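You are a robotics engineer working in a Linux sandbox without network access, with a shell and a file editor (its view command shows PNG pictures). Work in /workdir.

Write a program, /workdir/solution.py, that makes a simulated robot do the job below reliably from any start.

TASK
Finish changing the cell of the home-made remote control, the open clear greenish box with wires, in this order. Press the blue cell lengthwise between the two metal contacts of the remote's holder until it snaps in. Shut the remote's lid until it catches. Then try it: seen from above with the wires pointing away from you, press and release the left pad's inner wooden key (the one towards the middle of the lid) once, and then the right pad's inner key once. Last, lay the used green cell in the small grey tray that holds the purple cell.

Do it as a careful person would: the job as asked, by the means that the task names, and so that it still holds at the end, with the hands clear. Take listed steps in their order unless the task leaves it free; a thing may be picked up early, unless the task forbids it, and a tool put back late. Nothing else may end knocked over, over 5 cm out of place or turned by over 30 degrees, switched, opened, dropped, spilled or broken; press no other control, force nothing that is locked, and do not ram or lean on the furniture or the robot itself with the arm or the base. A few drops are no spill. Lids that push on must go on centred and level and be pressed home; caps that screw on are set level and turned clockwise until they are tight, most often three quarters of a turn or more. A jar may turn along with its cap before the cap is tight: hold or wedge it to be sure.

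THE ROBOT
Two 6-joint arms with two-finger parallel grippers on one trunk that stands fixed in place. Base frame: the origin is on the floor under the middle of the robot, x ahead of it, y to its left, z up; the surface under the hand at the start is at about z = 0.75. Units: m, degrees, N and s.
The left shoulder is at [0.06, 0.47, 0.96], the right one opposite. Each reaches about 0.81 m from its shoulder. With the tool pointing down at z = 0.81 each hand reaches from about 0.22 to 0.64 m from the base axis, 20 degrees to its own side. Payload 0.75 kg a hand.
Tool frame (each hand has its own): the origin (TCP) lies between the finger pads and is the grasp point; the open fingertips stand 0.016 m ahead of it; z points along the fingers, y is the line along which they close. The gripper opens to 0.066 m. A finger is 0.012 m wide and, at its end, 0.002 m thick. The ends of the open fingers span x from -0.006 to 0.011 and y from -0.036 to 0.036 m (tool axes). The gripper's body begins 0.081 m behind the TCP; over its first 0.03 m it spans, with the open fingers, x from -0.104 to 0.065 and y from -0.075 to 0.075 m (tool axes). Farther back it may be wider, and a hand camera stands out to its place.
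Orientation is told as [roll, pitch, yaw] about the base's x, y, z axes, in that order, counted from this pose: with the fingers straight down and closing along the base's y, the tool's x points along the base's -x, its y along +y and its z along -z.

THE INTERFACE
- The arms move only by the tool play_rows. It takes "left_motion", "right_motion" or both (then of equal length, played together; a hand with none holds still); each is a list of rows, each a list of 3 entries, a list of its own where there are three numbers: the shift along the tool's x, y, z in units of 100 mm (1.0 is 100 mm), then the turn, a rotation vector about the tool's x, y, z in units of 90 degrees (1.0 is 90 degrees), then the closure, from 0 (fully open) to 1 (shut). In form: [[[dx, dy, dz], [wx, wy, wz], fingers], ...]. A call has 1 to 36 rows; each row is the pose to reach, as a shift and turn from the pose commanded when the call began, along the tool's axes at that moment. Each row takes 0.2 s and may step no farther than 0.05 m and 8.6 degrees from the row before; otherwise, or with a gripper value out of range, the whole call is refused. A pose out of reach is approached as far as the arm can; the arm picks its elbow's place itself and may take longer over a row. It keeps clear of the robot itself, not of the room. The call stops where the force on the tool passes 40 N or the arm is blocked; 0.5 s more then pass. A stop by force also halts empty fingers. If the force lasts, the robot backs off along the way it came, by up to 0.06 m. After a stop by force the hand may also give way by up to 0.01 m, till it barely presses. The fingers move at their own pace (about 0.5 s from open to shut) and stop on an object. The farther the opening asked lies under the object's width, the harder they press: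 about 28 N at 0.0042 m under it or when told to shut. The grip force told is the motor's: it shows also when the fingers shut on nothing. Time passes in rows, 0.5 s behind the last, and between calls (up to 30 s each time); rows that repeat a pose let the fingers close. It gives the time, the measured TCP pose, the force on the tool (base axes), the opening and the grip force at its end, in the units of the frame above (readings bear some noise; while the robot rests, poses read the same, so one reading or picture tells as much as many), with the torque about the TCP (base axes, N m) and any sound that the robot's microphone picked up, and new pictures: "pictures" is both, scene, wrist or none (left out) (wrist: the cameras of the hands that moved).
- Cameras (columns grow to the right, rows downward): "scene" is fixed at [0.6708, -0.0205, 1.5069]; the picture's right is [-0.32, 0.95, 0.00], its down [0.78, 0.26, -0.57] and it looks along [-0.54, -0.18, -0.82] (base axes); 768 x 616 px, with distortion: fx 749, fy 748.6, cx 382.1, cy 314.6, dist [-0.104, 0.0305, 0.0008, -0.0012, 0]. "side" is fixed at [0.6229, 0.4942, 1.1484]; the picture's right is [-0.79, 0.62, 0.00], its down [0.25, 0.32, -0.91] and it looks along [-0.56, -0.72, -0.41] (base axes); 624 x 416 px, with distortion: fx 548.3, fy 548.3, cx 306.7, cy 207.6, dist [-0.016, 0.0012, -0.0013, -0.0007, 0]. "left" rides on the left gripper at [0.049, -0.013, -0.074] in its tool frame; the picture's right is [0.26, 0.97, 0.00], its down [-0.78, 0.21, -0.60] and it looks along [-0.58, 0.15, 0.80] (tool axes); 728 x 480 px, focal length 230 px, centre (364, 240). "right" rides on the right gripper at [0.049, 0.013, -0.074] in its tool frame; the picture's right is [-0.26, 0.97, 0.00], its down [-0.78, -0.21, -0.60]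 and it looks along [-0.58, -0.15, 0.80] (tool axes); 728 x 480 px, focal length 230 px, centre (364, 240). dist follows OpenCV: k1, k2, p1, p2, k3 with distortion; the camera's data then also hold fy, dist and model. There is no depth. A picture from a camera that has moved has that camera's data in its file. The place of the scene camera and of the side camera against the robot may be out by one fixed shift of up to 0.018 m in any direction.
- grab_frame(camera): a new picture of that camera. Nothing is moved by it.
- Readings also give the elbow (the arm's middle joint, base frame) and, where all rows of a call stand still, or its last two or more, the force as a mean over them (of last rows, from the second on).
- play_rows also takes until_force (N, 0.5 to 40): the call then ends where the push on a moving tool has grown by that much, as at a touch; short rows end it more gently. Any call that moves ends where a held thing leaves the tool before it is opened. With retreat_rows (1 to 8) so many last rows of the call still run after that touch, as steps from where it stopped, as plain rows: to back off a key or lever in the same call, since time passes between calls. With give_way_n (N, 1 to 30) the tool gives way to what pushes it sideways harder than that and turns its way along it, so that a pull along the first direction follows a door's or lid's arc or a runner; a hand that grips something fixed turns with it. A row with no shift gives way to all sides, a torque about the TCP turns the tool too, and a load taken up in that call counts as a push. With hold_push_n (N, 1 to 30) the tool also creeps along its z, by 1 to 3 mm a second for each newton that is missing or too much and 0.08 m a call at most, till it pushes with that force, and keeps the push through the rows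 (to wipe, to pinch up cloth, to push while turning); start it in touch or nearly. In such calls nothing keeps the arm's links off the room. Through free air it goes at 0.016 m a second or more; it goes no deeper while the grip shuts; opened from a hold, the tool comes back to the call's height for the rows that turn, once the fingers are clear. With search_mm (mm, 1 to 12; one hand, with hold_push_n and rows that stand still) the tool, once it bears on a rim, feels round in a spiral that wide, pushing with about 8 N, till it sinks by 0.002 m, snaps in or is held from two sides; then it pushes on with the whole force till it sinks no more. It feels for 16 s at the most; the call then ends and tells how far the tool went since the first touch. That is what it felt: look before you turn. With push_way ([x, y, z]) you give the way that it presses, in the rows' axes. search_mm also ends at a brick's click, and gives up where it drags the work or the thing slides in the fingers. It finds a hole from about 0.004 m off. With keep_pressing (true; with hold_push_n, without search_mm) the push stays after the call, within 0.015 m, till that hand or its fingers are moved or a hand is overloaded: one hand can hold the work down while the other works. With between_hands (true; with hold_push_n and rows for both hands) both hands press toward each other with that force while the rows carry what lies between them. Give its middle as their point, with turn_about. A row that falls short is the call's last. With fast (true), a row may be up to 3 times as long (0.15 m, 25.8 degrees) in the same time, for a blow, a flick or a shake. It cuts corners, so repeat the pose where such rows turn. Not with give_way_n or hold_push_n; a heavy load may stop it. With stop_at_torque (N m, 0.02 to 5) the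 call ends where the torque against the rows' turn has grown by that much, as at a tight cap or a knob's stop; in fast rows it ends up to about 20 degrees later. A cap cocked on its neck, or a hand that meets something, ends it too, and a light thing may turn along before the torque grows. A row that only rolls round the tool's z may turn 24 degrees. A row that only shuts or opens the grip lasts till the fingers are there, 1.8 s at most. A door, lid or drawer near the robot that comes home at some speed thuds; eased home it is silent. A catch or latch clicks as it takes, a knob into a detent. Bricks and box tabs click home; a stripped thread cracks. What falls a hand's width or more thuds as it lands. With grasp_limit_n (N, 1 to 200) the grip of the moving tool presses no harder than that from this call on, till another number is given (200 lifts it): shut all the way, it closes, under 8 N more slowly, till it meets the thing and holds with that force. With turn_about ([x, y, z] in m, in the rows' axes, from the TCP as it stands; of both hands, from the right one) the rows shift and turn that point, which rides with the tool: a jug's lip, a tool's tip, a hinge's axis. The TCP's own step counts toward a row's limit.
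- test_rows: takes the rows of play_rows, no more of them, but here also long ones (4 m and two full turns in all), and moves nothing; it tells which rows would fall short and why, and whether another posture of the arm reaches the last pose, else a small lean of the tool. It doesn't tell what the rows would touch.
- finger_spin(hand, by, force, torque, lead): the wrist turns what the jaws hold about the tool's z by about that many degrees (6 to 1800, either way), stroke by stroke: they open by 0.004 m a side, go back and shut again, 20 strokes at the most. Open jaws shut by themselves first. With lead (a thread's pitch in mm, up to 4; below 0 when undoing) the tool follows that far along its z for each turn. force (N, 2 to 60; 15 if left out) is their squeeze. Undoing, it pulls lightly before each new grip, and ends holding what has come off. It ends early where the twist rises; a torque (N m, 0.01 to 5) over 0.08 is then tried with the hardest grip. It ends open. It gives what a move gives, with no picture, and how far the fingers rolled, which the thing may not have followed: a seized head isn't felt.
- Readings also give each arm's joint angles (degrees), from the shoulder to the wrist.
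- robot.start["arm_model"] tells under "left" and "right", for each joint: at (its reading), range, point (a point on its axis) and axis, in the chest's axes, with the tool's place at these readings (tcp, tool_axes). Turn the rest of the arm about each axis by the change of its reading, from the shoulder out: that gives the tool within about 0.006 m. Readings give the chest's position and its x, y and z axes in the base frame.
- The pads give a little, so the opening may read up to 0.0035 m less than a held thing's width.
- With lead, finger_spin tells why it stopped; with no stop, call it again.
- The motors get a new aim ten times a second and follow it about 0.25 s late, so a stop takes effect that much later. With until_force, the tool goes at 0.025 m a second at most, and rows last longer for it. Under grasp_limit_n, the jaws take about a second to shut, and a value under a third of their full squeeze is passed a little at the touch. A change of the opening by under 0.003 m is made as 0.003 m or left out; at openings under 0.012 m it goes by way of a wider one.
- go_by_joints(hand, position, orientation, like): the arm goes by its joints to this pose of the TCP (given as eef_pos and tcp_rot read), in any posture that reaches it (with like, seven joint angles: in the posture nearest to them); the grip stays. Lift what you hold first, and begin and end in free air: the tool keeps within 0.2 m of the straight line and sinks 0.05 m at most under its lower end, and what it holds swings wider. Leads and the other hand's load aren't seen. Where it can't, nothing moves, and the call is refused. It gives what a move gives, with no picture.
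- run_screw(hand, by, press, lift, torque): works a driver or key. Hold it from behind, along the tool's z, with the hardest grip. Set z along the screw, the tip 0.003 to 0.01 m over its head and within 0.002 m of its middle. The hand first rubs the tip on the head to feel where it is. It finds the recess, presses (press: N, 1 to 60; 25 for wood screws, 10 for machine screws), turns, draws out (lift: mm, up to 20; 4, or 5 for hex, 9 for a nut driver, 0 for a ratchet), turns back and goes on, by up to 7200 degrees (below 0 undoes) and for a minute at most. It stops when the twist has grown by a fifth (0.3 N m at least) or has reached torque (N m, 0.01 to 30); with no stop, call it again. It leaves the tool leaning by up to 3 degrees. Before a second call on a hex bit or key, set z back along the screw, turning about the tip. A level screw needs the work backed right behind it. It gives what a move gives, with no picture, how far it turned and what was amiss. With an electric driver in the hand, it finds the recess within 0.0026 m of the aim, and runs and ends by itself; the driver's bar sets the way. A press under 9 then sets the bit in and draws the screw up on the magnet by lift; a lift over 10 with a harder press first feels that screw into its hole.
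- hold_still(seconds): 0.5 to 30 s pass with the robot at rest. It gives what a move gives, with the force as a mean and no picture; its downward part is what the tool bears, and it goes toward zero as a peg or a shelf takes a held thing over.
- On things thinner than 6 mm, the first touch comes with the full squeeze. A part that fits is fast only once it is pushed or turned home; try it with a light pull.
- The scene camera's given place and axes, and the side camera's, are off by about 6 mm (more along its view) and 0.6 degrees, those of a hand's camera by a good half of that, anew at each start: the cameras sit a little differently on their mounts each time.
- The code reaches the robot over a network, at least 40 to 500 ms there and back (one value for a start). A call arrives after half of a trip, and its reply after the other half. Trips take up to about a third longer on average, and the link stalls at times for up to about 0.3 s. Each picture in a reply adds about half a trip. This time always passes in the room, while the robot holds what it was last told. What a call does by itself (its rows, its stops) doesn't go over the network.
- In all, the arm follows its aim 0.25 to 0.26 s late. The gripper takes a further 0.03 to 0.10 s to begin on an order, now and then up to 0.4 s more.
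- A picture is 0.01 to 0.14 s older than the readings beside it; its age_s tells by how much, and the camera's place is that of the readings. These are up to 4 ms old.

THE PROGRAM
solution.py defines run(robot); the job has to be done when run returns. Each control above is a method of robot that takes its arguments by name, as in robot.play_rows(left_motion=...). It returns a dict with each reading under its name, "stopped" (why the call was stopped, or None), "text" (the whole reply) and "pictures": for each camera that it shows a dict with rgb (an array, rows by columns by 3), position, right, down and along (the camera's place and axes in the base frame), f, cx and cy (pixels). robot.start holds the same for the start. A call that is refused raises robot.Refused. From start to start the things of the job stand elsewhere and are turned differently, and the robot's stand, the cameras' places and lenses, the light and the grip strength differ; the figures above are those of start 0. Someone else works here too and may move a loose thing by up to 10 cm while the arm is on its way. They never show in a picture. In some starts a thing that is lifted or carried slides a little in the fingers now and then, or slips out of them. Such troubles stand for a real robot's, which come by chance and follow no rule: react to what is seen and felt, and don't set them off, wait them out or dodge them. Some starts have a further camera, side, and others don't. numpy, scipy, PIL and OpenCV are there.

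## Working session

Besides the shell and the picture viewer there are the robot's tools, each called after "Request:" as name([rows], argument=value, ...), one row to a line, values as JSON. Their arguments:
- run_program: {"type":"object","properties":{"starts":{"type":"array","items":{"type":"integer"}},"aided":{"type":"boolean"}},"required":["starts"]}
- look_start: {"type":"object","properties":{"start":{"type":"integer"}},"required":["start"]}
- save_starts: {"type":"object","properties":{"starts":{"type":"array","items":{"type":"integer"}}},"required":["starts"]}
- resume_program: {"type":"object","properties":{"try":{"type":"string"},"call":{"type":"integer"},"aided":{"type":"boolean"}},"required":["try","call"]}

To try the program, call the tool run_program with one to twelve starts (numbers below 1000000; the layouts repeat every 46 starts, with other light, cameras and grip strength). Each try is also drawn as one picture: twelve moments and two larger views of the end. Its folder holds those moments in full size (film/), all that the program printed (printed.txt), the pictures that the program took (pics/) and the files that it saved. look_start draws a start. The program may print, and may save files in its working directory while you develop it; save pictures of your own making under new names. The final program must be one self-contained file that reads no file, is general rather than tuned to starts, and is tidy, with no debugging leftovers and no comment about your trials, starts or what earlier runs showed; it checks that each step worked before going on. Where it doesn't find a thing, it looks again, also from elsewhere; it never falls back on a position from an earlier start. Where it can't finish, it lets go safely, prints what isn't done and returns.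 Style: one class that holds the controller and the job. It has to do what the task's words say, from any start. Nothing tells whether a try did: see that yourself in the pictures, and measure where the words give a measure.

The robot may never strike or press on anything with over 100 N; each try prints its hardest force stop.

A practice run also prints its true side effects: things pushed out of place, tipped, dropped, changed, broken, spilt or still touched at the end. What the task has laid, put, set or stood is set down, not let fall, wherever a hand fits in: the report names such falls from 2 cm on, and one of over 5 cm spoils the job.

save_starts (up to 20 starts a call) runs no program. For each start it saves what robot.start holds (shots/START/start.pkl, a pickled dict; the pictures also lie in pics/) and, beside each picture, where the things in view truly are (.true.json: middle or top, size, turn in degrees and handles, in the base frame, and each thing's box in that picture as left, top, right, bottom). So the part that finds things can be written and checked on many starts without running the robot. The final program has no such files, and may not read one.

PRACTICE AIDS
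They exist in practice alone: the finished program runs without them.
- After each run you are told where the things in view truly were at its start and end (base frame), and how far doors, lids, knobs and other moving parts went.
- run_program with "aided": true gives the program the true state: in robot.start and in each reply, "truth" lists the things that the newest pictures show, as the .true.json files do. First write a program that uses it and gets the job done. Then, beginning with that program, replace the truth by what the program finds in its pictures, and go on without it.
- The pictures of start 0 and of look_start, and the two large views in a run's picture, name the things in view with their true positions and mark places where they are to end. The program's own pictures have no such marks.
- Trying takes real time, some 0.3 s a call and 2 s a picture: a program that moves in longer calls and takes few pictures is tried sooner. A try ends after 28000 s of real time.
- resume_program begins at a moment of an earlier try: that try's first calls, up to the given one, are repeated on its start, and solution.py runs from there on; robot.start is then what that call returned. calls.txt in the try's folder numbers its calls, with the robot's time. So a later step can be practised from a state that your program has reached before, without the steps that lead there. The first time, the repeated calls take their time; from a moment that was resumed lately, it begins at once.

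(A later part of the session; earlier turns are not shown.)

```bash
cd /workdir; cat src/35_align.py src/38_models.py; cut -c1-200 src/37_models.py
```

```text
# ---------------------------------------------------------------- drawn models and their match with a picture

TABLE_COLOUR = (58, 58, 56)


def parts_of(boxes, wires):
    """The corners (m), widths (m) and colours of boxes and wires given in mm, from the bottom up."""
    parts = []
    for x0, x1, y0, y1, z0, z1, top, side in boxes:
        ring = [(x0, y0), (x1, y0), (x1, y1), (x0, y1)]
        parts.append((z1, [(x, y, z1) for x, y in ring], 0, top))
        for a, b in zip(ring, ring[1:] + ring[:1]) if side else ():
            parts.append((z0 + 0.01 * z1, [(*a, z0), (*b, z0), (*b, z1), (*a, z1)], 0, side))
    for width, colour, points in wires:
        points = np.array(points, float).reshape(-1, 3)
        for _ in range(2):
            a, b = points[:-1], points[1:]
            inner = np.stack([0.75 * a + 0.25 * b, 0.25 * a + 0.75 * b], 1).reshape(-1, 3)[1:-1]
            points = np.vstack([points[:1], inner, points[-1:]])
            parts.append(((a[2] + b[2] + width) / 2, [a, b, b, a], width, colour))
            if width > 1.9:
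                parts.append(((a[2] + b[2] - width) / 2, [a, b, b, a], width + 1, np.multiply(colour, 0.45)))
    _, corners, widths, colours = zip(*sorted(parts, key=lambda part: part[0]))
    return mm(*corners), mm(*widths), np.array(colours, float)


def rim_of(x0, x1, y0, y1, z, corner=4):
    """The points of a wire round a rectangle."""
    ring = np.array([(x1, y0), (x1, y1), (x0, y1), (x0, y0)], float)
    points = [point + corner * unit(other - point) for k, point in enumerate(ring) for other in (ring[k - 1], point, ring[k - 3])]
    return [(x, y, z) for x, y in [((x0 + x1) / 2, y0), *points, ((x0 + x1) / 2, y0)]]


def box_corners(x0, x1, y0, y1, z0, z1):
    return mm(*[(x, y, z) for x in (x0, x1) for y in (y0, y1) for z in (z0, z1)])


def model_of(hull, *layers):
    """A model to paint layer over layer, and to compare inside the outline of hull."""
    corners, widths, colours = (np.concatenate(column) for column in zip(*layers))
    return SimpleNamespace(hull=hull, corners=corners, widths=widths, paints=np.c_[colours, corners[..., 2].mean(1)].tolist())


def draw(view, model, place, window, fine=3):
    """Colours, heights and mask of the model at place (camera frame) in a window of the picture."""
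    def spots(points):
        return np.clip(((project(view, points) - window.origin) * window.scale + 0.5) * fine - 0.5, -2e4, 2e4)

    corners = carry(place, model.corners)
    along = corners[:, 1] - corners[:, 0]
    across = unit(np.cross(along, corners[:, 0])) * model.widths[:, None] / 2
    along = unit(along) * model.widths[:, None] / 8
    corners += across[:, None] * [[1], [1], [-1], [-1]] + along[:, None] * [[-1], [1], [1], [-1]]
    canvas = np.empty((window.size[1] * fine, window.size[0] * fine, 4), np.float32)
    canvas[:] = (*TABLE_COLOUR, 0)
    for quad, paint in zip(np.rint(spots(corners) * 16).astype(np.int32), model.paints):
        cv2.fillConvexPoly(canvas, quad, paint, 8, 4)
    canvas = cv2.resize(canvas, window.size, interpolation=cv2.INTER_AREA)
    mask = np.zeros(canvas.shape[:2], np.float32)
    cv2.fillConvexPoly(mask, cv2.convexHull(np.rint(spots(carry(place, model.hull)) / fine).astype(np.int32)), 1)
    return canvas[..., :3], canvas[..., 3], mask


def features(rgb):
    """Brightness and two colour contrasts, all but free of the light's strength."""
    total = rgb.sum(-1) + 60
    red, green, blue = np.moveaxis(rgb, -1, 0)
    return np.stack([0.5 * np.log(total), 4 * (red - green) / total, 2 * (red + green - 2 * blue) / total], -1).astype(np.float32)


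def detail(image, mask, sigma=0.9):
    """The band of detail of an image inside a mask."""
    fine, coarse = (blur(image * mask[..., None], s) / (blur(mask, s)[..., None] + 1e-3) for s in (sigma, 4 * sigma))
    return fine - coarse


def window_of(view, model, place, grain):
    """The part of the picture round the model, resampled to about grain metres a pixel."""
    hull = carry(place, model.hull)
    if hull[:, 2].min() < 0.02:
        return None
    scale = min(1.0, hull[:, 2].mean() / view.focal[0] / grain)
    pixels = project(view, hull)
    origin = np.maximum(pixels.min(0) - 6 / scale, 0).round()
    size = tuple(int(n) for n in (np.minimum(pixels.max(0) + 6 / scale, view.rgb.shape[1::-1]) - origin) * scale)
    if min(size) < 12:
        return None
    warp = np.array([[1 / scale, 0, origin[0]], [0, 1 / scale, origin[1]]])
    rgb, free = (cv2.warpAffine(image, warp, size, flags=cv2.INTER_LINEAR | cv2.WARP_INVERSE_MAP)
                 for image in (view.rgb if scale > 0.9 else blur(view.rgb, 0.45 / scale), view.free))
    return SimpleNamespace(origin=origin, size=size, scale=scale, rgb=rgb, free=(free > 0.99).astype(np.float32))


def align(view, model, guess, spread, grains=(0.002, 0.001, 0.0005), start=None, steps=6):
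    """Moves the model from guess till its drawing matches the picture; gives its pose and the correlation.

    spread tells how far the guess may be off, along and about the model's axes.
    """
    expected = inv(view.pose) @ guess
    place = expected if start is None else inv(view.pose) @ start
    stiffness = 1 / np.asarray(spread) ** 2
    score = 0.0
    for grain in grains:
        window = window_of(view, model, place, grain)
        if window is None:
            return guess, 0.0
        real = features(window.rgb)
        rays = rays_of(view, np.stack(np.meshgrid(*map(np.arange, window.size)), -1) / window.scale + window.origin)
        for _ in range(steps):
            rgb, height, mask = draw(view, model, place, window)
            mask *= window.free
            use = mask > 0
            if use.sum() < 100:
                return guess, 0.0
            made, seen = detail(features(blur(rgb, 0.6)), mask), detail(real, mask)[use]
            made *= np.sqrt((seen ** 2).sum(0) / ((made[use] ** 2).sum(0) + 1e-9)).clip(0.4, 1.5)
            gx, gy = (np.gradient(made, axis=axis)[use] for axis in (1, 0))
            made, ray = made[use], rays[use]
            depth = (cv2.dilate(height, np.ones((3, 3)))[use] + place[:3, 2] @ place[:3, 3]) / (ray @ place[:3, 2])
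            slope = np.stack([gx, gy, -gx * ray[:, :1] - gy * ray[:, 1:2]], -1) @ place[:3, :3]
            slope *= (view.focal[0] * window.scale / depth)[:, None, None]
            jacobian = np.concatenate([slope, np.cross(carry(inv(place), ray * depth[:, None])[:, None], slope)], -1)
            miss = ((made - seen) ** 2).sum(1)
            weight = cv2.erode(mask, np.ones((3, 3)))[use] / (1 + miss / (4 * np.median(miss) + 1e-9)) / (12 * miss.mean() + 1e-9)
            weighted = (jacobian * weight[:, None, None]).reshape(-1, 6).T
            offset = inv(place) @ expected
            step = np.linalg.solve(weighted @ jacobian.reshape(-1, 6) + np.diag(stiffness),
                                   weighted @ (made - seen).ravel() + stiffness * np.r_[offset[:3, 3], rotvec(offset)])
            place = place @ rigid(1.3 * step[:3], 1.3 * step[3:])
            score = float((made * seen).sum() / (norm(made) * norm(seen) + 1e-9))
            if max(norm(step[:3]), 0.04 * norm(step[3:])) < grain / 25:
                break
    return view.pose @ place, score


def flattened(view, level, grain):
    """A level grid over the work area, with the picture's colour at each point and whether it is in sight."""
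    grid = np.stack(np.meshgrid(*(np.arange(*span, grain) for span in WORK_AREA), level, indexing='ij'), -1)[:, :, 0]
    points = carry(inv(view.pose), grid)
    pixels = project(view, points)
    free = (sample(view.free, pixels) > 0.99) & (points[..., 2] > 0.4 * norm(points, axis=-1))
    rgb = cv2.remap(blur(view.rgb, 1.0), pixels.astype(np.float32), None, cv2.INTER_LINEAR, borderMode=cv2.BORDER_REPLICATE)
    return grid, rgb, free.astype(np.float32)


def bare_table(view, level):
    """Points of the work area, whether each is in sight, and whether it shows anything but the bare table."""
    grid, rgb, free = flattened(view, level, 0.003)
    ground = cv2.medianBlur(rgb.astype(np.uint8), 41).astype(np.float32)
    contrast = features(rgb) - features(ground)
    taken = (contrast[..., 0] > 0.12) | (norm(contrast[..., 1:], axis=-1) > 0.15) | (ground.mean(2) > 1.8 * np.median(ground))
    return grid.reshape(-1, 3), free.ravel() > 0, taken.ravel()


def candidates(view, model, count=4, grain=0.003):
    """Likely poses of a model that lies on the table: its top view is turned and laid over the flattened picture."""
    grid, rgb, free = flattened(view, TABLE + 0.008, grain)
    flat = detail(features(rgb), free) * free[..., None]
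    half = int(norm(model.hull[:, :2], axis=1).max() / grain)
    above = SimpleNamespace(focal=np.full(2, 1 / grain), centre=np.full(2, half), dist=None)
    window = SimpleNamespace(origin=0, scale=1, size=(2 * half + 1,) * 2)
    best, yaws = np.zeros(free.shape, np.float32), np.zeros(free.shape)
    for yaw in np.radians(np.arange(0, 360, 8)):
        rgb, _, mask = draw(above, model, inv(frame((0, 0, 1.008), (0, 0, -1), (0, 1, 0))) @ rigid(turn=(0, 0, yaw)), window)
        top = detail(features(rgb), mask) * mask[..., None]
        match = sum(cv2.filter2D(flat[..., k], -1, top[..., k], borderType=cv2.BORDER_CONSTANT) for k in range(3)) / norm(top)
        energy = cv2.filter2D((flat ** 2).sum(-1), -1, mask, borderType=cv2.BORDER_CONSTANT)
        match /= np.sqrt(np.maximum(energy, 0) + 0.1 * norm(top) ** 2)
        yaws[match > best] = yaw
        best = np.maximum(best, match)
    peaks = np.argwhere((best == cv2.dilate(best, np.ones((7, 7)))) & (best > 0.1))
    peaks = sorted(peaks, key=lambda peak: -best[tuple(peak)])[:count]
    return [rigid((*grid[i, j, :2], TABLE), (0, 0, yaws[i, j])) for i, j in peaks]


def search(view, model, guesses=()):
    """The model's best pose anywhere in the picture, and its correlation."""
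    spread = [0.02] * 3 + [0.1] * 3
    rough = [align(view, model, guess, spread, (0.004, 0.002)) for guess in [*guesses, *candidates(view, model)]]
    found = [align(view, model, pose, spread, (0.002, 0.001)) for pose, _ in sorted(rough, key=lambda one: -one[1])[:2]]
    return max(found, key=lambda one: one[1], default=(None, 0.0))


KEY, LID_EDGE, LID_HAZE, BLUE = (210, 176, 124), (160, 162, 140), (94, 94, 72), (35, 96, 190)
KEYS = ((-24, -13.4, -4.2, 14), (17.4, 27, -2.1, 15), (-40.7, -23.3, 13.8, 24.7), (26.8, 43.7, 15.4, 25.2),
        (-40.8, -23.9, -12.8, -2.7), (26.1, 42.1, -12.2, -2.8), (-52.1, -41.5, -1, 14.4), (43.1, 52.6, -2.6, 14.4))
LID_PARTS = parts_of([(*key, 24, 24.6, KEY, None) for key in KEYS], [
    (0.7, LID_EDGE, rim_of(-49.2, 47.3, -37.1, 32.9, 19.3)), (0.6, LID_EDGE, rim_of(-45.9, 47.3, -33.7, 29.8, 19.9)),
    *[(0.7, LID_EDGE, [(x, -35, 20), (x, 31.5, 20)]) for x in (-16.2, -13.4, 16.3)]])
CELL_PARTS = parts_of([], [(11.6, BLUE, [(-23.9, -22.3, 10.4), (22.7, -22.3, 10.4)])])

TRAY_RIM, TRAY_WALL, TRAY_FLOOR = (153, 163, 166), (76, 81, 85), (116, 125, 126)
PURPLE, PRINT, PURPLE_AT = (140, 92, 195), (199, 181, 220), mm(0, 24.5, 11.2)
TRAY = model_of(
    box_corners(-46, 46, -41, 41, 0, 14),
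    parts_of([(-41.7, 41.7, -37.8, 37.8, 0, 2.6, TRAY_WALL, None), (-38, 38, -26.8, 26.8, 0, 2.9, TRAY_FLOOR, None)],
             [*[(2.7, TRAY_RIM, [(-37.2, y, 7.7), (37.2, y, 7.7)]) for y in (-11.3, 11.3)],
              (12.8, PURPLE, [(-22.8, 24.5, 11.2), (21.7, 24.5, 11.2)])]),
    parts_of([], [(2.5, TRAY_RIM, rim_of(-40.5, 40.5, -35.6, 35.6, 13, 9.3)),
                  *[(1.9, PRINT, [(-14.6, y, 15.5), (15.4, y, 15.5)]) for y in (22.7, 28)]]))

HINGE, SEAT, CATCH = mm(0, -37.7, 14), mm(0.2, -22.2, 9), mm(2, 26, 20)
INNER_KEYS = {'left': mm(-17.7, 5, 24.5), 'right': mm(21.2, 6.5, 24.5)}
LID_OPEN, LID_DEPTH, LID_THICKNESS = np.radians(121), 0.0707, 0.006

# Where a cell is laid, the ways it goes there (shifts in mm, and degrees by which its plus end is raised), and the fingers' gap.
BERTHS = {
    'remote': SimpleNamespace(places=[rigid(SEAT + mm(0, 0, 8), (0, -0.07, 0))], gap=0.019, lead=mm(0, 20, 0),
                              way=[rigid(mm(3.7, 0, 2.8), (0, -0.07, 0)), rigid(mm(-2, 0, 1.2), (0, -0.07, 0)),
                                   rigid(mm(-3.7, 0, -3), (0, 0.07, 0))], lifts=mm(23, 13, 5, 0), tolerance=mm(2, 1.6, 1.8)),
    'tray': SimpleNamespace(places=[rigid(mm(0, -0.5, 12), (0, 0, yaw)) for yaw in (0, np.pi)], gap=0.018, lead=0,
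                            way=[np.eye(4)], lifts=mm(28, 14, 0), tolerance=mm(5, 2.5, 3))}


def on_holder(cell):
    """Whether a cell (remote's frame) can be pressed home; with its minus end on top of the contact it would wedge."""
    return cell[0, 0] > 0.96 and cell[2, 0] > -0.14 and all(np.abs(cell[:3, 3] - SEAT) < mm(7, 4, 13))


def lid_pose(angle):
    """Takes points of the shut lid to where they are when it is open by angle."""
    return turned(np.eye(4), (angle, 0, 0), HINGE)


def lid_point(angle, radius, out):
    """A point between the two pads, so far from the hinge and so far out from the lid's underside."""
    return carry(lid_pose(angle), HINGE + (CATCH[0], radius, out))


def remote_model(lid, loaded):
    """The remote with its lid open by the angle lid, with or without the cell in its holder."""
    hull, box = box_corners(-51, 49.5, -40, 35, 0, 14), BOX_PARTS
    if lid < 1:
        hull = np.vstack([hull, carry(lid_pose(lid), box_corners(-53, 53, -6, 28, 26, 27))])
        box = (*box[:2], 0.6 * box[2] + 0.4 * np.array(LID_HAZE))
    return model_of(hull, box, *[CELL_PARTS] * loaded, (carry(lid_pose(lid), LID_PARTS[0]), *LID_PARTS[1:]))


# ---------------------------------------------------------------- the remote and the tray (mm)
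# The remote's x axis points to the right and its y axis towards the wires; z counts from its underside.
# A box is (x0, x1, y0, y1, z0, z1, top colour, side colour), a wire is (width, colour, points).

FLOOR, WALL, RIM, SWITCH = (143, 154, 158), (82, 87, 70), (157, 163, 138), (49, 50, 55)
SWITCH_SIDE, PLUNGER, WOOD, WOOD_SIDE = (36, 30, 24), (214, 67, 48), (191, 175, 127), (63, 55, 33)
FOIL, FOIL_SIDE, RED, TEAL = (187, 187, 196), (67, 62, 51), (176, 84, 74), (41, 84, 111)
VIOLET, DARK, KNUCKLE, RIM_SHADE = (86, 59, 97), (56, 60, 64), (179, 183, 163), (116, 122, 94)

BOX_PARTS = parts_of([
    (-50.1, 48.4, -37.5, 33.3, 0, 0.6, WALL, None), (-47.6, 46.2, -35.4, 31, 0, 1, FLOOR, None),
    (-49.2, -47.8, -36.7, 32.7, 2, 14, RIM_SHADE, WALL), (46, 47.6, -36.6, 32.6, 2, 14, RIM_SHADE, WALL),
    (-49.1, 47.5, -36.7, -35.5, 2, 14, RIM_SHADE, WALL), (-49, 47.5, 31.4, 33.4, 2, 14, RIM_SHADE, WALL),
    (-41.1, -28.7, -10.6, -4.8, 2, 11.6, SWITCH, SWITCH_SIDE), (-21.4, -15.7, -3.9, 8.5, 2, 10.9, SWITCH, SWITCH_SIDE),
    (-47.3, -41.5, 3, 15.5, 2, 12, SWITCH, SWITCH_SIDE), (-35.9, -23.2, 15.6, 21.9, 2, 11.8, SWITCH, SWITCH_SIDE),
    (25.4, 38.1, -10, -4.6, 2, 11.5, SWITCH, SWITCH_SIDE), (19.3, 25.4, 2.7, 15.3, 2, 11.8, SWITCH, SWITCH_SIDE),
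    (40.2, 46, -2.7, 9.8, 2, 11.3, SWITCH, SWITCH_SIDE), (31.3, 44.3, 17.1, 23.1, 2, 10.3, SWITCH, SWITCH_SIDE),
    (-30.6, 31.4, -14.5, -12.3, 2, 10, WOOD, WOOD_SIDE), (-30.5, 31.3, -32, -29.7, 2, 10.3, WOOD, WOOD_SIDE),
    (-32.4, -32, -28.7, -13.3, 2, 10.4, WOOD, WOOD_SIDE), (-31.4, -25.5, -29.9, -15.1, 2, 12, FOIL, FOIL_SIDE),
    (25.8, 32.1, -28.9, -13.8, 2, 11.8, FOIL, FOIL_SIDE), (-29.1, -14.8, -38.7, -37.1, 0, 13.5, KNUCKLE, None),
    (-9.9, -5.8, -39.7, -37.2, 0, 13.2, KNUCKLE, None), (1.1, 5.3, -39.7, -37.1, 0, 13.2, KNUCKLE, None),
    (13.1, 27.2, -38.7, -37.1, 0, 13.5, KNUCKLE, None), (-40.6, -30.3, 4.3, 13.5, 0, 4, DARK, None),
    (30.6, 39.6, 2.1, 14.9, 0, 5.4, DARK, None), (-2.3, 7.2, 33.4, 36.3, 0, 11.3, KNUCKLE, None),
    (33, 35.7, -8.9, -5.6, 0, 13.5, PLUNGER, None), (41.9, 45.2, 4.7, 7.2, 0, 12.6, PLUNGER, None),
    (20.7, 24.2, 5.1, 7.9, 0, 12.8, PLUNGER, None), (34.1, 36.8, 18.8, 22.1, 0, 12.7, PLUNGER, None),
    (-33.9, -31, -9.4, -5.9, 0, 13.2, PLUNGER, None), (-20.3, -16.9, 3.5, 6.4, 0, 12.9, PLUNGER, None),
    (-46.7, -43.5, 5.2, 8.1, 0, 12.9, PLUNGER, None), (-33.3, -30.7, 17.8, 21, 0, 12.7, PLUNGER, None),
], [
    (1.9, TEAL, [(-32.3, -25.5, 6.2), (-38.3, -29.1, 9.5), (-44.8, -26.8, 11.8), (-44.4, -19.9, 14.8), (-34.3, -14.1, 16.1),
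     (-20.4, -10, 16), (-16, 0, 15.6), (-11.3, 5, 15.9), (6.6, 9, 14.7), (19.8, 10.3, 13.5)]),
    (1.8, RED, [(-28.9, 3.6, 5.8), (-21.3, -6.2, 11.3), (-5.9, -10.3, 13.8), (7.5, -6.8, 12.8), (19.5, -4.8, 13.2), (26.5, -7.6,
     11.8)]),
    (2.3, DARK, [(-0.7, 33, 8.1), (-1.5, 20.6, 6.9), (-8.7, 13.5, 4.4), (-30.6, 13.1, 4.8)]),
    (0.8, RED, [(-0.6, 33.2, 9.6), (-2.3, 21.4, 7.9), (-9.1, 13.4, 7.8), (-23.5, 13, 9.2)]),
    (1.1, VIOLET, [(-2.2, 33.9, 9), (-3.2, 21.7, 8.5), (-8.7, 13.8, 11.4), (-23.6, 13.3, 10.5)]),
    (2.7, DARK, [(3.4, 33, 8.3), (2.5, 17.6, 7.6), (9.4, 12, 8.1), (22.4, 11.5, 11.2), (34.5, 8.6, 11.6)]),
    (1.3, RED, [(3.1, 32.7, 9.6), (1.8, 17.7, 9.3), (9, 11.8, 9.3), (21.9, 11.2, 13.9), (34.3, 8.3, 14.3)]),
    (1.3, VIOLET, [(1.1, 33.4, 11), (0.3, 17.5, 9.4), (8.6, 10.6, 10.1)]),
    (1.3, VIOLET, [(20.6, 9.4, 15.2), (35.2, 7.5, 13.8)]),
    (2, RED, [(-35, 19.9, 14.1), (-34.3, 9.9, 14.3), (-34.6, 1.2, 14.6), (-37.8, -4.3, 14.6)]),
    (1.4, RED, [(-32.2, 16.9, 12.4), (-31.7, 7.7, 14.5), (-36.8, 7.8, 13.2)]),
    (2, RED, [(31.8, -6.5, 13.5), (36.9, 0.2, 15.5), (35.5, 8.2, 16.3), (33, 15.9, 13.2)]),
    (1.5, RED, [(32.8, 15.8, 13.8), (27.9, 18.6, 13.4), (16.9, 17.4, 11.3), (11.4, 18.2, 6.6)]),
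    (1.6, RED, [(12.3, 12.3, 12.4), (19.1, 14.8, 14.3), (20.9, 24.5, 14.4), (27.3, 30.4, 11.2)]),
    (0.9, VIOLET, [(10.5, 19.5, 4.8), (15.8, 21.5, 7), (31.5, 19.8, 10.7)]),
    (1.9, VIOLET, [(-40.2, 21.1, 5.3), (-46, 23.2, 9.1), (-45.5, 29, 13.3), (-37.8, 30.3, 12.4), (-34.8, 24.7, 8.4)]),
    (0.2, DARK, [(10.5, 7.3, 4.3), (21.1, -1.1, 3.4), (33.4, 1.9, 3.4)]),
    (1.7, RED, [(36.5, 14.1, 10.5), (40.3, 7.3, 13.8), (37.5, 4.1, 12.8)]),
    (0.4, RIM, rim_of(-49.4, 47.9, -36.9, 32.6, 13.9)),
    (1.2, RIM, rim_of(-48.2, 46.7, -35.7, 31.4, 13.8)),
])
```

```bash
cd /workdir; cat src/40_arm.py src/50_plan.py; cat dbg.py x1.py lg.py show.py build.sh ed.py
```

```text
# ---------------------------------------------------------------- arms

HANDS = ('left', 'right')
DOWN = np.diag([-1.0, 1.0, -1.0])
WRIST_TO_TOOL = np.array([[0, 0, 1.0], [0, 1, 0], [-1, 0, 0]])
MOST_STRETCH, PRESS_STRETCH, MOST_ROLL = 0.982, 0.972, 2.95
STIFFNESS = np.array([250.0, 246.0, 700.0, 115.0, 115.0, 115.0])


def tool_pose(position, angles):
    pose = rigid(position)
    pose[:3, :3] = Rotation.from_euler('xyz', angles, degrees=True).as_matrix() @ DOWN
    return pose


def wrist_of(arm, pose):
    return pose[:3, 3] - arm.hand * pose[:3, 2] - arm.shoulder


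def stretch(arm, pose):
    return norm(wrist_of(arm, pose)) / (arm.upper + arm.fore)


def joints_of(arm, pose):
    """Waist, shoulder, elbow and the three wrist angles for a tool pose."""
    x, y, z = wrist_of(arm, pose)
    bend = np.arccos(np.clip((x * x + y * y + z * z - arm.upper ** 2 - arm.fore ** 2) / (2 * arm.upper * arm.fore), -1, 1))
    waist = np.arctan2(y, x)
    pitch = np.arctan2(-z, np.hypot(x, y)) - np.arctan2(arm.fore * np.sin(bend), arm.upper + arm.fore * np.cos(bend))
    w = (rigid(turn=(0, 0, waist)) @ rigid(turn=(0, pitch + bend, 0)))[:3, :3].T @ pose[:3, :3] @ WRIST_TO_TOOL.T
    return np.array([waist, pitch, bend, np.arctan2(w[1, 0], -w[2, 0]), np.arccos(w[0, 0]), np.arctan2(w[0, 1], w[0, 2])])


def pose_of(arm, q):
    pose = rigid(arm.shoulder, (0, 0, q[0])) @ rigid(turn=(0, q[1], 0)) @ rigid((arm.upper, 0, 0), (0, q[2], 0))
    pose = pose @ rigid((arm.fore, 0, 0), (q[3], 0, 0)) @ rigid(turn=(0, q[4], 0)) @ rigid((arm.hand, 0, 0), (q[5], 0, 0))
    pose[:3, :3] = pose[:3, :3] @ WRIST_TO_TOOL
    return pose


def give_of(arm, q, force):
    """How far the joints must be commanded past q for the fingertips to push with this force."""
    tip = carry(pose_of(arm, q), TIP)
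    jacobian = np.array([carry(pose_of(arm, q + 1e-5 * step), TIP) - tip for step in np.eye(6)]) / 1e-5
    return jacobian @ force / STIFFNESS


def leaned(arm, pose, most=MOST_STRETCH, about=TIP):
    """The pose, leaned about a point of the tool towards the shoulder as far as the arm's length asks."""
    about = carry(pose, about)
    for _ in range(240):
        if stretch(arm, pose) <= most:
            break
        pose = turned(pose, 0.004 * unit(np.cross(pose[:3, 2], wrist_of(arm, pose))), about)
    return pose


def reachable(arm, pose):
    """The pose, leaned and rolled back as far as the arm needs."""
    pose = leaned(arm, pose)
    roll = joints_of(arm, pose)[5]
    return pose @ rigid(turn=(0, 0, np.clip(roll, -MOST_ROLL, MOST_ROLL) - roll))


def tip_at(point, across, along=(0, 0, -1)):
    """The tool pose with its fingertips at point, pointing along, and with its camera on the side across."""
    return frame(point, along, across) @ rigid(-TIP)


def way_between(arm, start, goal, pace):
    """Poses along the straight way, with the wrist's roll kept inside its range."""
    roll = joints_of(arm, start)[5], joints_of(arm, goal)[5]
    count = int(max(norm(goal[:3, 3] - start[:3, 3]) / pace, abs(roll[1] - roll[0]) / 0.11,
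                    norm(rotvec(inv(start) @ goal)) / 0.11)) + 1
    most = max(MOST_STRETCH, stretch(arm, start), stretch(arm, goal)) + 1e-6
    poses = []
    for share in np.arange(1, count + 1) / count:
        between = start + share * (goal - start)
        pose = leaned(arm, frame(between[:3, 3], between[:3, 2], (-1, 0, 0)), most)
        poses.append(pose @ rigid(turn=(0, 0, roll[0] + share * (roll[1] - roll[0]) - joints_of(arm, pose)[5])))
    return poses


def way_through(arm, start, goals, pace):
    poses = [start]
    for goal in goals:
        poses += way_between(arm, poses[-1], goal, pace)
    return poses[1:]


def aims_for(arm, poses):
    """Joint commands that take the tool through the poses, each joint led by the lag that it shows in its direction.

    Also gives how far each joint has gone since it last turned back.
    """
    q = joints_of(arm, arm.at)
    lag = q - joints_of(arm, arm.aim)
    travel, aims = np.zeros(6), []
    for pose in poses:
        step = joints_of(arm, pose) - q
        wanted = np.where(np.abs(step) > 6e-4, np.where(step > 0, *arm.lag), lag)
        if abs(wanted[1] - lag[1]) > 0.015:
            aims.append(q - wanted)
        travel = np.where(travel * step > 0, travel + step, step)
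        q, lag = q + step, wanted
        aims.append(q - lag)
    return aims, travel


# ---------------------------------------------------------------- room for the hand, and ways to hold a cell

def lattice(xs, ys, zs):
    return np.stack(np.meshgrid(xs, ys, zs), -1).reshape(-1, 3) / 1000


OPEN_GAP, PICK_GAP, PRESS_GAP = 0.066, 0.023, 0.006
HOVER, CARRY_HEIGHT, GRIP_DEPTH = 0.105, 0.038, 0.0048
GRIPPER = [ConvexHull(corners).equations for corners in (
    *(mm(*hull) for hull in FINGER_HULLS), box_corners(-104, 65, -15, 64, -140, -81), box_corners(25, 75, -15, 27, -95, -55))]
CARRIED = ConvexHull(box_corners(-30, 40, -15, 1, 4, 20)).equations
PLATFORM = lattice([200], np.arange(-400, 401, 12), [800, 830])
BOX_POINTS = np.vstack([lattice(np.linspace(-49, 48, 14), [-3, 9, 21, 33], [15]), lattice([-49, 48], [-37, -29, -21, -12], [14])])
LID_POINTS = np.vstack([lattice(np.linspace(-49, 48, 14), np.linspace(-30, 33, 9), [14, 20]),
                        *(lattice(key[:2], key[2:], [26]) for key in KEYS)])
GRIPS = [rigid((offset, 0, 0), (0, pitch, 0)) @ tip_at((0, 0, -GRIP_DEPTH), (side, 0, 0))
         for side in (1, -1) for offset in mm(0, -10, 10) for pitch in np.radians(range(-24, 25, 4))]
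ROLLS = np.radians(range(-30, 31, 5))


def clearance(pose, gap, obstacles, hulls=GRIPPER):
    """About the least distance between the hand and the points."""
    points = (obstacles - pose[:3, 3]) @ pose[:3, :3]
    points[:, 1] = np.abs(points[:, 1]) - gap / 2
    return min((points @ hull[:, :3].T + hull[:, 3]).max(1).min() for hull in hulls)


def strain(arm, pose):
    """Nothing for a pose well within the arm's range, and about one where it nears the end of its length or roll."""
    return (max(0, stretch(arm, pose) - 0.96) / 0.014) ** 2 + (max(0, abs(joints_of(arm, pose)[5]) - 2.6) / 0.15) ** 2


def holding(place, grip, roll):
    """The tool's pose for a grip on a cell at place, with the hand rolled about the cell."""
    return place @ rigid(turn=(roll, 0, 0)) @ grip


def easiest_roll(arm, place, grip, gap, obstacles):
    """How awkward a grip on a cell at place is at its best, and the roll for that."""
    best = (np.inf, 0.0)
    for roll in sorted(ROLLS, key=abs):
        pose = holding(place, grip, roll)
        cost = (roll / 0.3) ** 2 + (grip[0, 2] / 0.4) ** 2 + (carry(grip, TIP)[0] / 0.02) ** 2
        cost += strain(arm, pose) if cost < best[0] else 0
        cost += (max(0, 0.009 - clearance(pose, gap, obstacles)) / 0.005) ** 2 if cost < best[0] else 0
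        best = min(best, (cost, roll))
    return best


def fingertips(pose, gap):
    return carry(pose, np.vstack([finger_points(FINGER_HULLS[0][:4], gap, side) for side in (1, -1)]))


def route(arm, goal, gap, obstacles, hulls):
    """Goals that lead to goal clear of the obstacles: straight, round them or over them."""
    straight = way_between(arm, arm.at, goal, 0.005)
    aside = unit(np.cross(goal[:3, 3] - arm.at[:3, 3], (0, 0, 1)))
    shifts = [size * aside for size in (0, 0.04, -0.04, 0.08, -0.08, 0.12, -0.12)] + [mm(0, 0, 35), mm(0, 0, 70)]
    ways = []
    for shift in shifts:
        goals = [leaned(arm, rigid(shift) @ straight[int(share * len(straight))]) for share in (0.15, 0.85)] + [goal]
        poses = way_through(arm, arm.at, goals, 0.012)
        tight = sum(max(0, 0.022 - clearance(pose, gap, obstacles, hulls)) ** 2 for pose in poses) / 0.01 ** 2
        lean = max(norm(pose[:2, 2]) for pose in poses)
        ways.append((tight + 10 * norm(shift) + 40 * shift[2] + (lean / 0.3) ** 4, goals if shift.any() else [goal]))
    return min(ways, key=lambda way: way[0])[1]




import pickle,sys,time,traceback,os
np.set_printoptions(precision=1,suppress=True,linewidth=200)
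class Dbg(CellChange):
    def __init__(self,robot):
        self.pics=[]; self.calls=[]; self.truth={}; self.f=open('log.txt','w'); self.stack=[]; self.t=0; self.t0=time.time(); self.moving='blue'
        super().__init__(robot); self.note(robot.start)
    @property
    def tag(self): return self.stack[-1] if self.stack else ''
    def say(self,*a): print(*a,file=self.f,flush=True)
    def note(self,reply):
        for t in reply.get('truth') or []:
            n=t['name']
            if n=='lithium cell':
                c=np.array(t['centre']); known={k:norm(c-self.truth[k]['centre']) for k in ('blue','green','purple') if k in self.truth}
                n=next((k for k,d in known.items() if d<0.003),None)
                if n is None and 'purple' not in self.truth and t['tilt']>5 and c[1]>0.03 and abs(t['yaw']+89)<3 and c[2]<0.765: n='purple'
                if n is None: n='blue' if ('blue' not in self.truth and t['yaw']==-90) else 'green' if 'green' not in self.truth else self.moving
            if 'centre' in t: self.truth[n]=t
    def read(self,reply):
        super().read(reply); self.t=reply['t']
        self.calls.append(dict(tag=self.tag,t=reply['t'],arms={a.name:(a.at,getattr(a,'aim',None),a.opening) for a in self.arms},r={k:v for k,v in reply.items() if k not in('pictures','truth','arm_model')}))
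        extra=[k for k in reply if not k.startswith(('left_','right_','chest','arm_model')) and k not in('t','stopped','text','pictures','truth') and 'joints allow' not in k]
        if reply.get('stopped') or extra: self.say('  !!',reply['t'],reply.get('stopped'),{k:reply[k] for k in extra})
        return reply
    def grab(self,camera):
        reply=self.robot.grab_frame(camera=camera); self.note(reply); v=view_of(reply['pictures'][camera])
        if reply.get('heard'): self.say('  !! heard at grab',reply['heard'])
        v.cam=camera; v.tag=self.tag; v.truth=dict(self.truth); v.n=len(self.pics); v.found={}; v.lid=self.lid; v.loaded=self.loaded; v.known=dict(self.places); v.t=self.t
        for a in self.arms:
            if a.name==camera: v.mount=a.mount; v.opening=a.opening; v.held=a.held and dict(vars(a.held))
        self.pics.append(v); return v
    def move(self,arm,*goals,**k):
        super().move(arm,*goals,**k); g=goals[-1]; e=(arm.at[:3,3]-g[:3,3])*1e3
        if norm(e)>3 or VERBOSE: self.say('     move',arm.name,self.t,len(goals),'err',e,'str %.3f'%stretch(arm,g),'lean %.0f'%np.degrees(np.arccos(-g[2,2])))
    def true_of(self,name):
        t=self.truth.get({'remote':'remote control','tray':'cell tray'}.get(name,name))
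        if t is None: return None
        return rigid(t['centre'] if name in HUES else [*t['centre'][:2],t['foot_top_z'][0]],[0,0,np.radians(t['yaw'])])
    def find(self,view,name):
        known=self.places.get(name); t0=time.time(); del SCORES[:]; ok=super().find(view,name); o=f'   {view.n} {view.cam} {name} {SCORES[:1]+SCORES[1:][-1:]} {time.time()-t0:.1f}s'
        if not ok: self.say(o,'NOT FOUND'); return ok
        P=view.found[name]=self.places[name]; T=self.true_of(name)
        if known is not None: o+=f' d{(P[:3,3]-known[:3,3])*1e3}'
        else: o+=f' at{P[:3,3]*1e3}'
        if T is not None and (known is None or norm(P[:3,3]-T[:3,3])>.025): o+=f' vs true{(P[:3,3]-T[:3,3])*1e3}'
        if hasattr(view,'tool'):
            o+=f' tip{carry(inv(P)@view.tool,TIP)*1e3}'
            h=next(a.held for a in self.arms if a.name==view.cam)
            if h and name not in HUES:
                C=inv(P)@view.tool@h.cell; o+=f' cell{C[:3,3]*1e3} {C[1:3,0]*57.3}'
                if T is not None and h.colour in self.truth: o+=f" true{carry(inv(T),self.truth[h.colour]['centre'])*1e3}"
        if name=='remote' and T is not None and 'remote control lid' in self.truth: o+=f" lid {self.truth['remote control lid']['now']:.0f} rc {np.round(T[:2,3]*1e3).astype(int)} {self.truth['remote control']['yaw']:.0f}"
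        self.say(o); return ok
    def check_grip(self,arm,view):
        self.moving=arm.held.colour; del SCORES[:]; super().check_grip(arm,view); c=view.inhand=arm.held.cell
        if VERBOSE or len(SCORES)>1 or self.tag=='pick': self.say('     held',view.n,SCORES,arm.opening,(c[:3,3]-TIP)*1e3,'%.1f'%(c[2,0]*57.3),'taken',(arm.held.taken[:3,3]-TIP)*1e3,'%.1f'%(arm.held.taken[2,0]*57.3))
    def cell_in(self,arm,colour,name):
        C=super().cell_in(arm,colour,name); T=self.true_of(name)
        self.say('   cell_in',C[:3,3]*1e3,C[:3,0]*57.3,*(('true',carry(inv(T),self.truth[colour]['centre'])*1e3,self.truth[colour]['tilt']) if T is not None and colour in self.truth else ())); return C
    def measure_cell(self,arm):
        C=super().measure_cell(arm); self.say('   measured',SCORES[-1],C[:3,3]*1e3,C[:3,0]*57.3); return C
    def push(self,arm,contact,force):
        h=super().push(arm,contact,force); self.say('   push',np.round(force),repr(h),'lean %.0f'%np.degrees(np.arccos(-contact[2,2]))); return h
    def pick(self,colour,costs):
        i,k=np.unravel_index(costs.argmin(),costs.shape); g=GRIPS[k]; self.moving=colour
        c,r=easiest_roll(self.arms[i],self.places[colour],g,PICK_GAP,self.obstacles())
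        self.say('   plan',HANDS[i],'total %.1f here %.1f'%(costs.min(),c),'side',np.sign(g[0,0]),'off %.0f pitch %.0f roll %.0f'%(carry(g,TIP)[0]*1e3,g[0,2]*57.3,r*57.3))
        return super().pick(colour,costs)
    def attempt(self,step):
        def logged():
            try: return step()
            except Exception as e:
                self.say('SETBACK',self.t,repr(e))
                if not isinstance(e,RuntimeError): self.say(traceback.format_exc())
                raise
        return super().attempt(logged)
    def save(self):
        for v in self.pics: v.rgb=cv2.imencode('.png',v.rgb.astype(np.uint8))[1]; v.free=cv2.imencode('.png',v.free.astype(np.uint8))[1]
        pickle.dump(dict(pics=self.pics,calls=self.calls,arms=self.arms),open('log.pkl','wb'))
VERBOSE=False
SCORES=[]
def _spy(f):
    def g(*a,**k):
        r=f(*a,**k); SCORES.append(round(float(r[1]),2)); return r
    return g
align,search,fit_cell=_spy(align),_spy(search),_spy(fit_cell)
def _wrap(name):
    inner=getattr(Dbg,name)
    def method(self,*a,**k):
        self.stack.append(name); self.say(' '*(len(self.stack)-1)+name,*[x if isinstance(x,(str,int,float)) else x.name for x in a if isinstance(x,(str,int,float,SimpleNamespace))],'t=%.0f/%.0f'%(self.t,time.time()-self.t0))
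        try: return inner(self,*a,**k)
        finally: self.stack.pop()
    setattr(Dbg,name,method)
for _n in 'calibrate survey inspect find_plus_end pick put set_down press_cell raise_lid swing_lid press try_key recover'.split(): _wrap(_n)
_gl=groove_lead
def groove_lead(view,cell):
    r=_gl(view,cell); J.say('     groove',view.n,'axis',cell[:2,0],'%.2f'%r); return r
def run(robot):
    global J
    J=Dbg(robot)
    try: main(J) if 'main' in globals() else J.run()
    finally: J.say('END',J.t,round(time.time()-J.t0),len(J.pics)); J.save()
_app=Dbg.approach
def approach(self,arm,name,goal,lifts,tol,gap=None):
    _app(self,arm,name,goal,lifts,tol,gap)
    if name in HUES and self.pick_gap(name)==PICK_GAP:
        keep=self.places[name]; z0=carry(arm.at,TIP)[2]; self.stack.append('touch')
        self.push_down(arm,leaned(arm,rigid((0,0,-0.011))@arm.at)); v=self.look(arm); self.find(v,name); self.stack.pop()
        low=fingertips(arm.at,arm.opening)[:,2].min(); v.low=low
        self.say('   TOUCH',name,'went %.1f'%((z0-carry(arm.at,TIP)[2])*1e3),'cell over lowest tip %.1f'%((self.places[name][2,3]-low)*1e3))
        self.places[name]=keep; self.move(arm,goal(0.012),pace=.008); self.move(arm,goal(0),pace=.008); self.track(arm,name)
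Dbg.approach=approach
_ease=Dbg.ease_in
def ease_in(self,arm,goals):
    self.stack.append('ease'); r=_ease(self,arm,goals); self.stack.pop(); self.say('   EASE',r); return r
Dbg.ease_in=ease_in
import sys,glob,re
# short digest of logs: python lg.py 010 [pattern]
pat=re.compile(sys.argv[2] if len(sys.argv)>2 else r'SETBACK|END|groove|measured|push|plan|NOT FOUND|!!.*(force|block|reach|thud|left)|Error')
for d in sorted(glob.glob(f'runs/{sys.argv[1]}*')):
    print('==',d[5:]); out=[l.strip()[:130] for l in open(d+'/log.txt') if pat.search(l)]
    print(' ; '.join(re.sub(r'\s+',' ',l) for l in out[:45]))
from lib import *
import pickle,sys,glob
from sheet import sheet
np.set_printoptions(precision=1,suppress=True,linewidth=200)
def load(run):
    L=pickle.load(open((glob.glob(f'runs/{run}/log.pkl') or glob.glob(f'runs/{run}*/log.pkl'))[0],'rb'))
    for v in L['pics']:
        if v.rgb.ndim<3: v.rgb=cv2.imdecode(v.rgb,-1); v.free=cv2.imdecode(v.free,-1)
        v.rgb=v.rgb.astype(np.float32); v.free=v.free.astype(np.float32)
    return L
def pic(v,crop=None,k=2,cell=True,pts=None):
    x0,y0,x1,y1=crop or (0,0,*v.rgb.shape[1::-1]); x0=max(x0,0); y0=max(y0,0)
    im=cv2.resize(np.ascontiguousarray(v.rgb[y0:y1,x0:x1,::-1]).astype(np.uint8),None,fx=k,fy=k,interpolation=cv2.INTER_CUBIC)
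    P=[]
    if cell:
        for C in [c for n,c in getattr(v,'found',{}).items() if n in HUES]+([v.tool@v.inhand] if hasattr(v,'inhand') else []): P+=list(cell_outline(v,inv(v.pose)@C)[0])
        for n,T in getattr(v,'found',{}).items():
            if n not in HUES: P+=list(project(v,carry(inv(v.pose)@T,mm(*rim_of(-49.4,47.9,-36.9,32.6,14)) if n=='remote' else mm(*rim_of(-42,42,-37,37,14)))))
    if pts is not None: P+=list(project(v,carry(inv(v.pose),pts)))
    for p in P:
        ok=sample(v.free,p[None])[0]>.99
        cv2.circle(im,tuple(((p-[x0,y0]+.5)*k-.5).round().astype(int).tolist()),1,(0,255,255) if ok else (0,0,255),-1)
    cv2.putText(im,f'{v.n} {v.tag}',(3,14),0,.5,(255,255,255),1)
    return im
if __name__=='__main__':
    P=load(sys.argv[1])['pics']; ns=[int(a) for a in sys.argv[2:]]
    sheet([pic(P[n],(130,40,600,400) if P[n].cam in HANDS else None,1.1 if P[n].cam in HANDS else .66) for n in ns],'v/a.png',min(3,len(ns)))
#!/bin/bash
cd /workdir; cat src/*.py > lib.py; if [ -n "$1" ]; then cat lib.py "$@" > solution.py; else cp lib.py solution.py; fi; python -m py_compile solution.py
def sub(path,old,new,count=1):
    s=open('/workdir/'+path).read(); assert s.count(old)>=1,(path,old[:60]); assert count!=1 or s.count(old)==1,('many',old[:60]); open('/workdir/'+path,'w').write(s.replace(old,new))
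def between(path,a,b,new):
    s=open('/workdir/'+path).read(); i=s.index(a); j=s.index(b,i+1) if b else len(s); open('/workdir/'+path,'w').write(s[:i]+new+s[j:])
```

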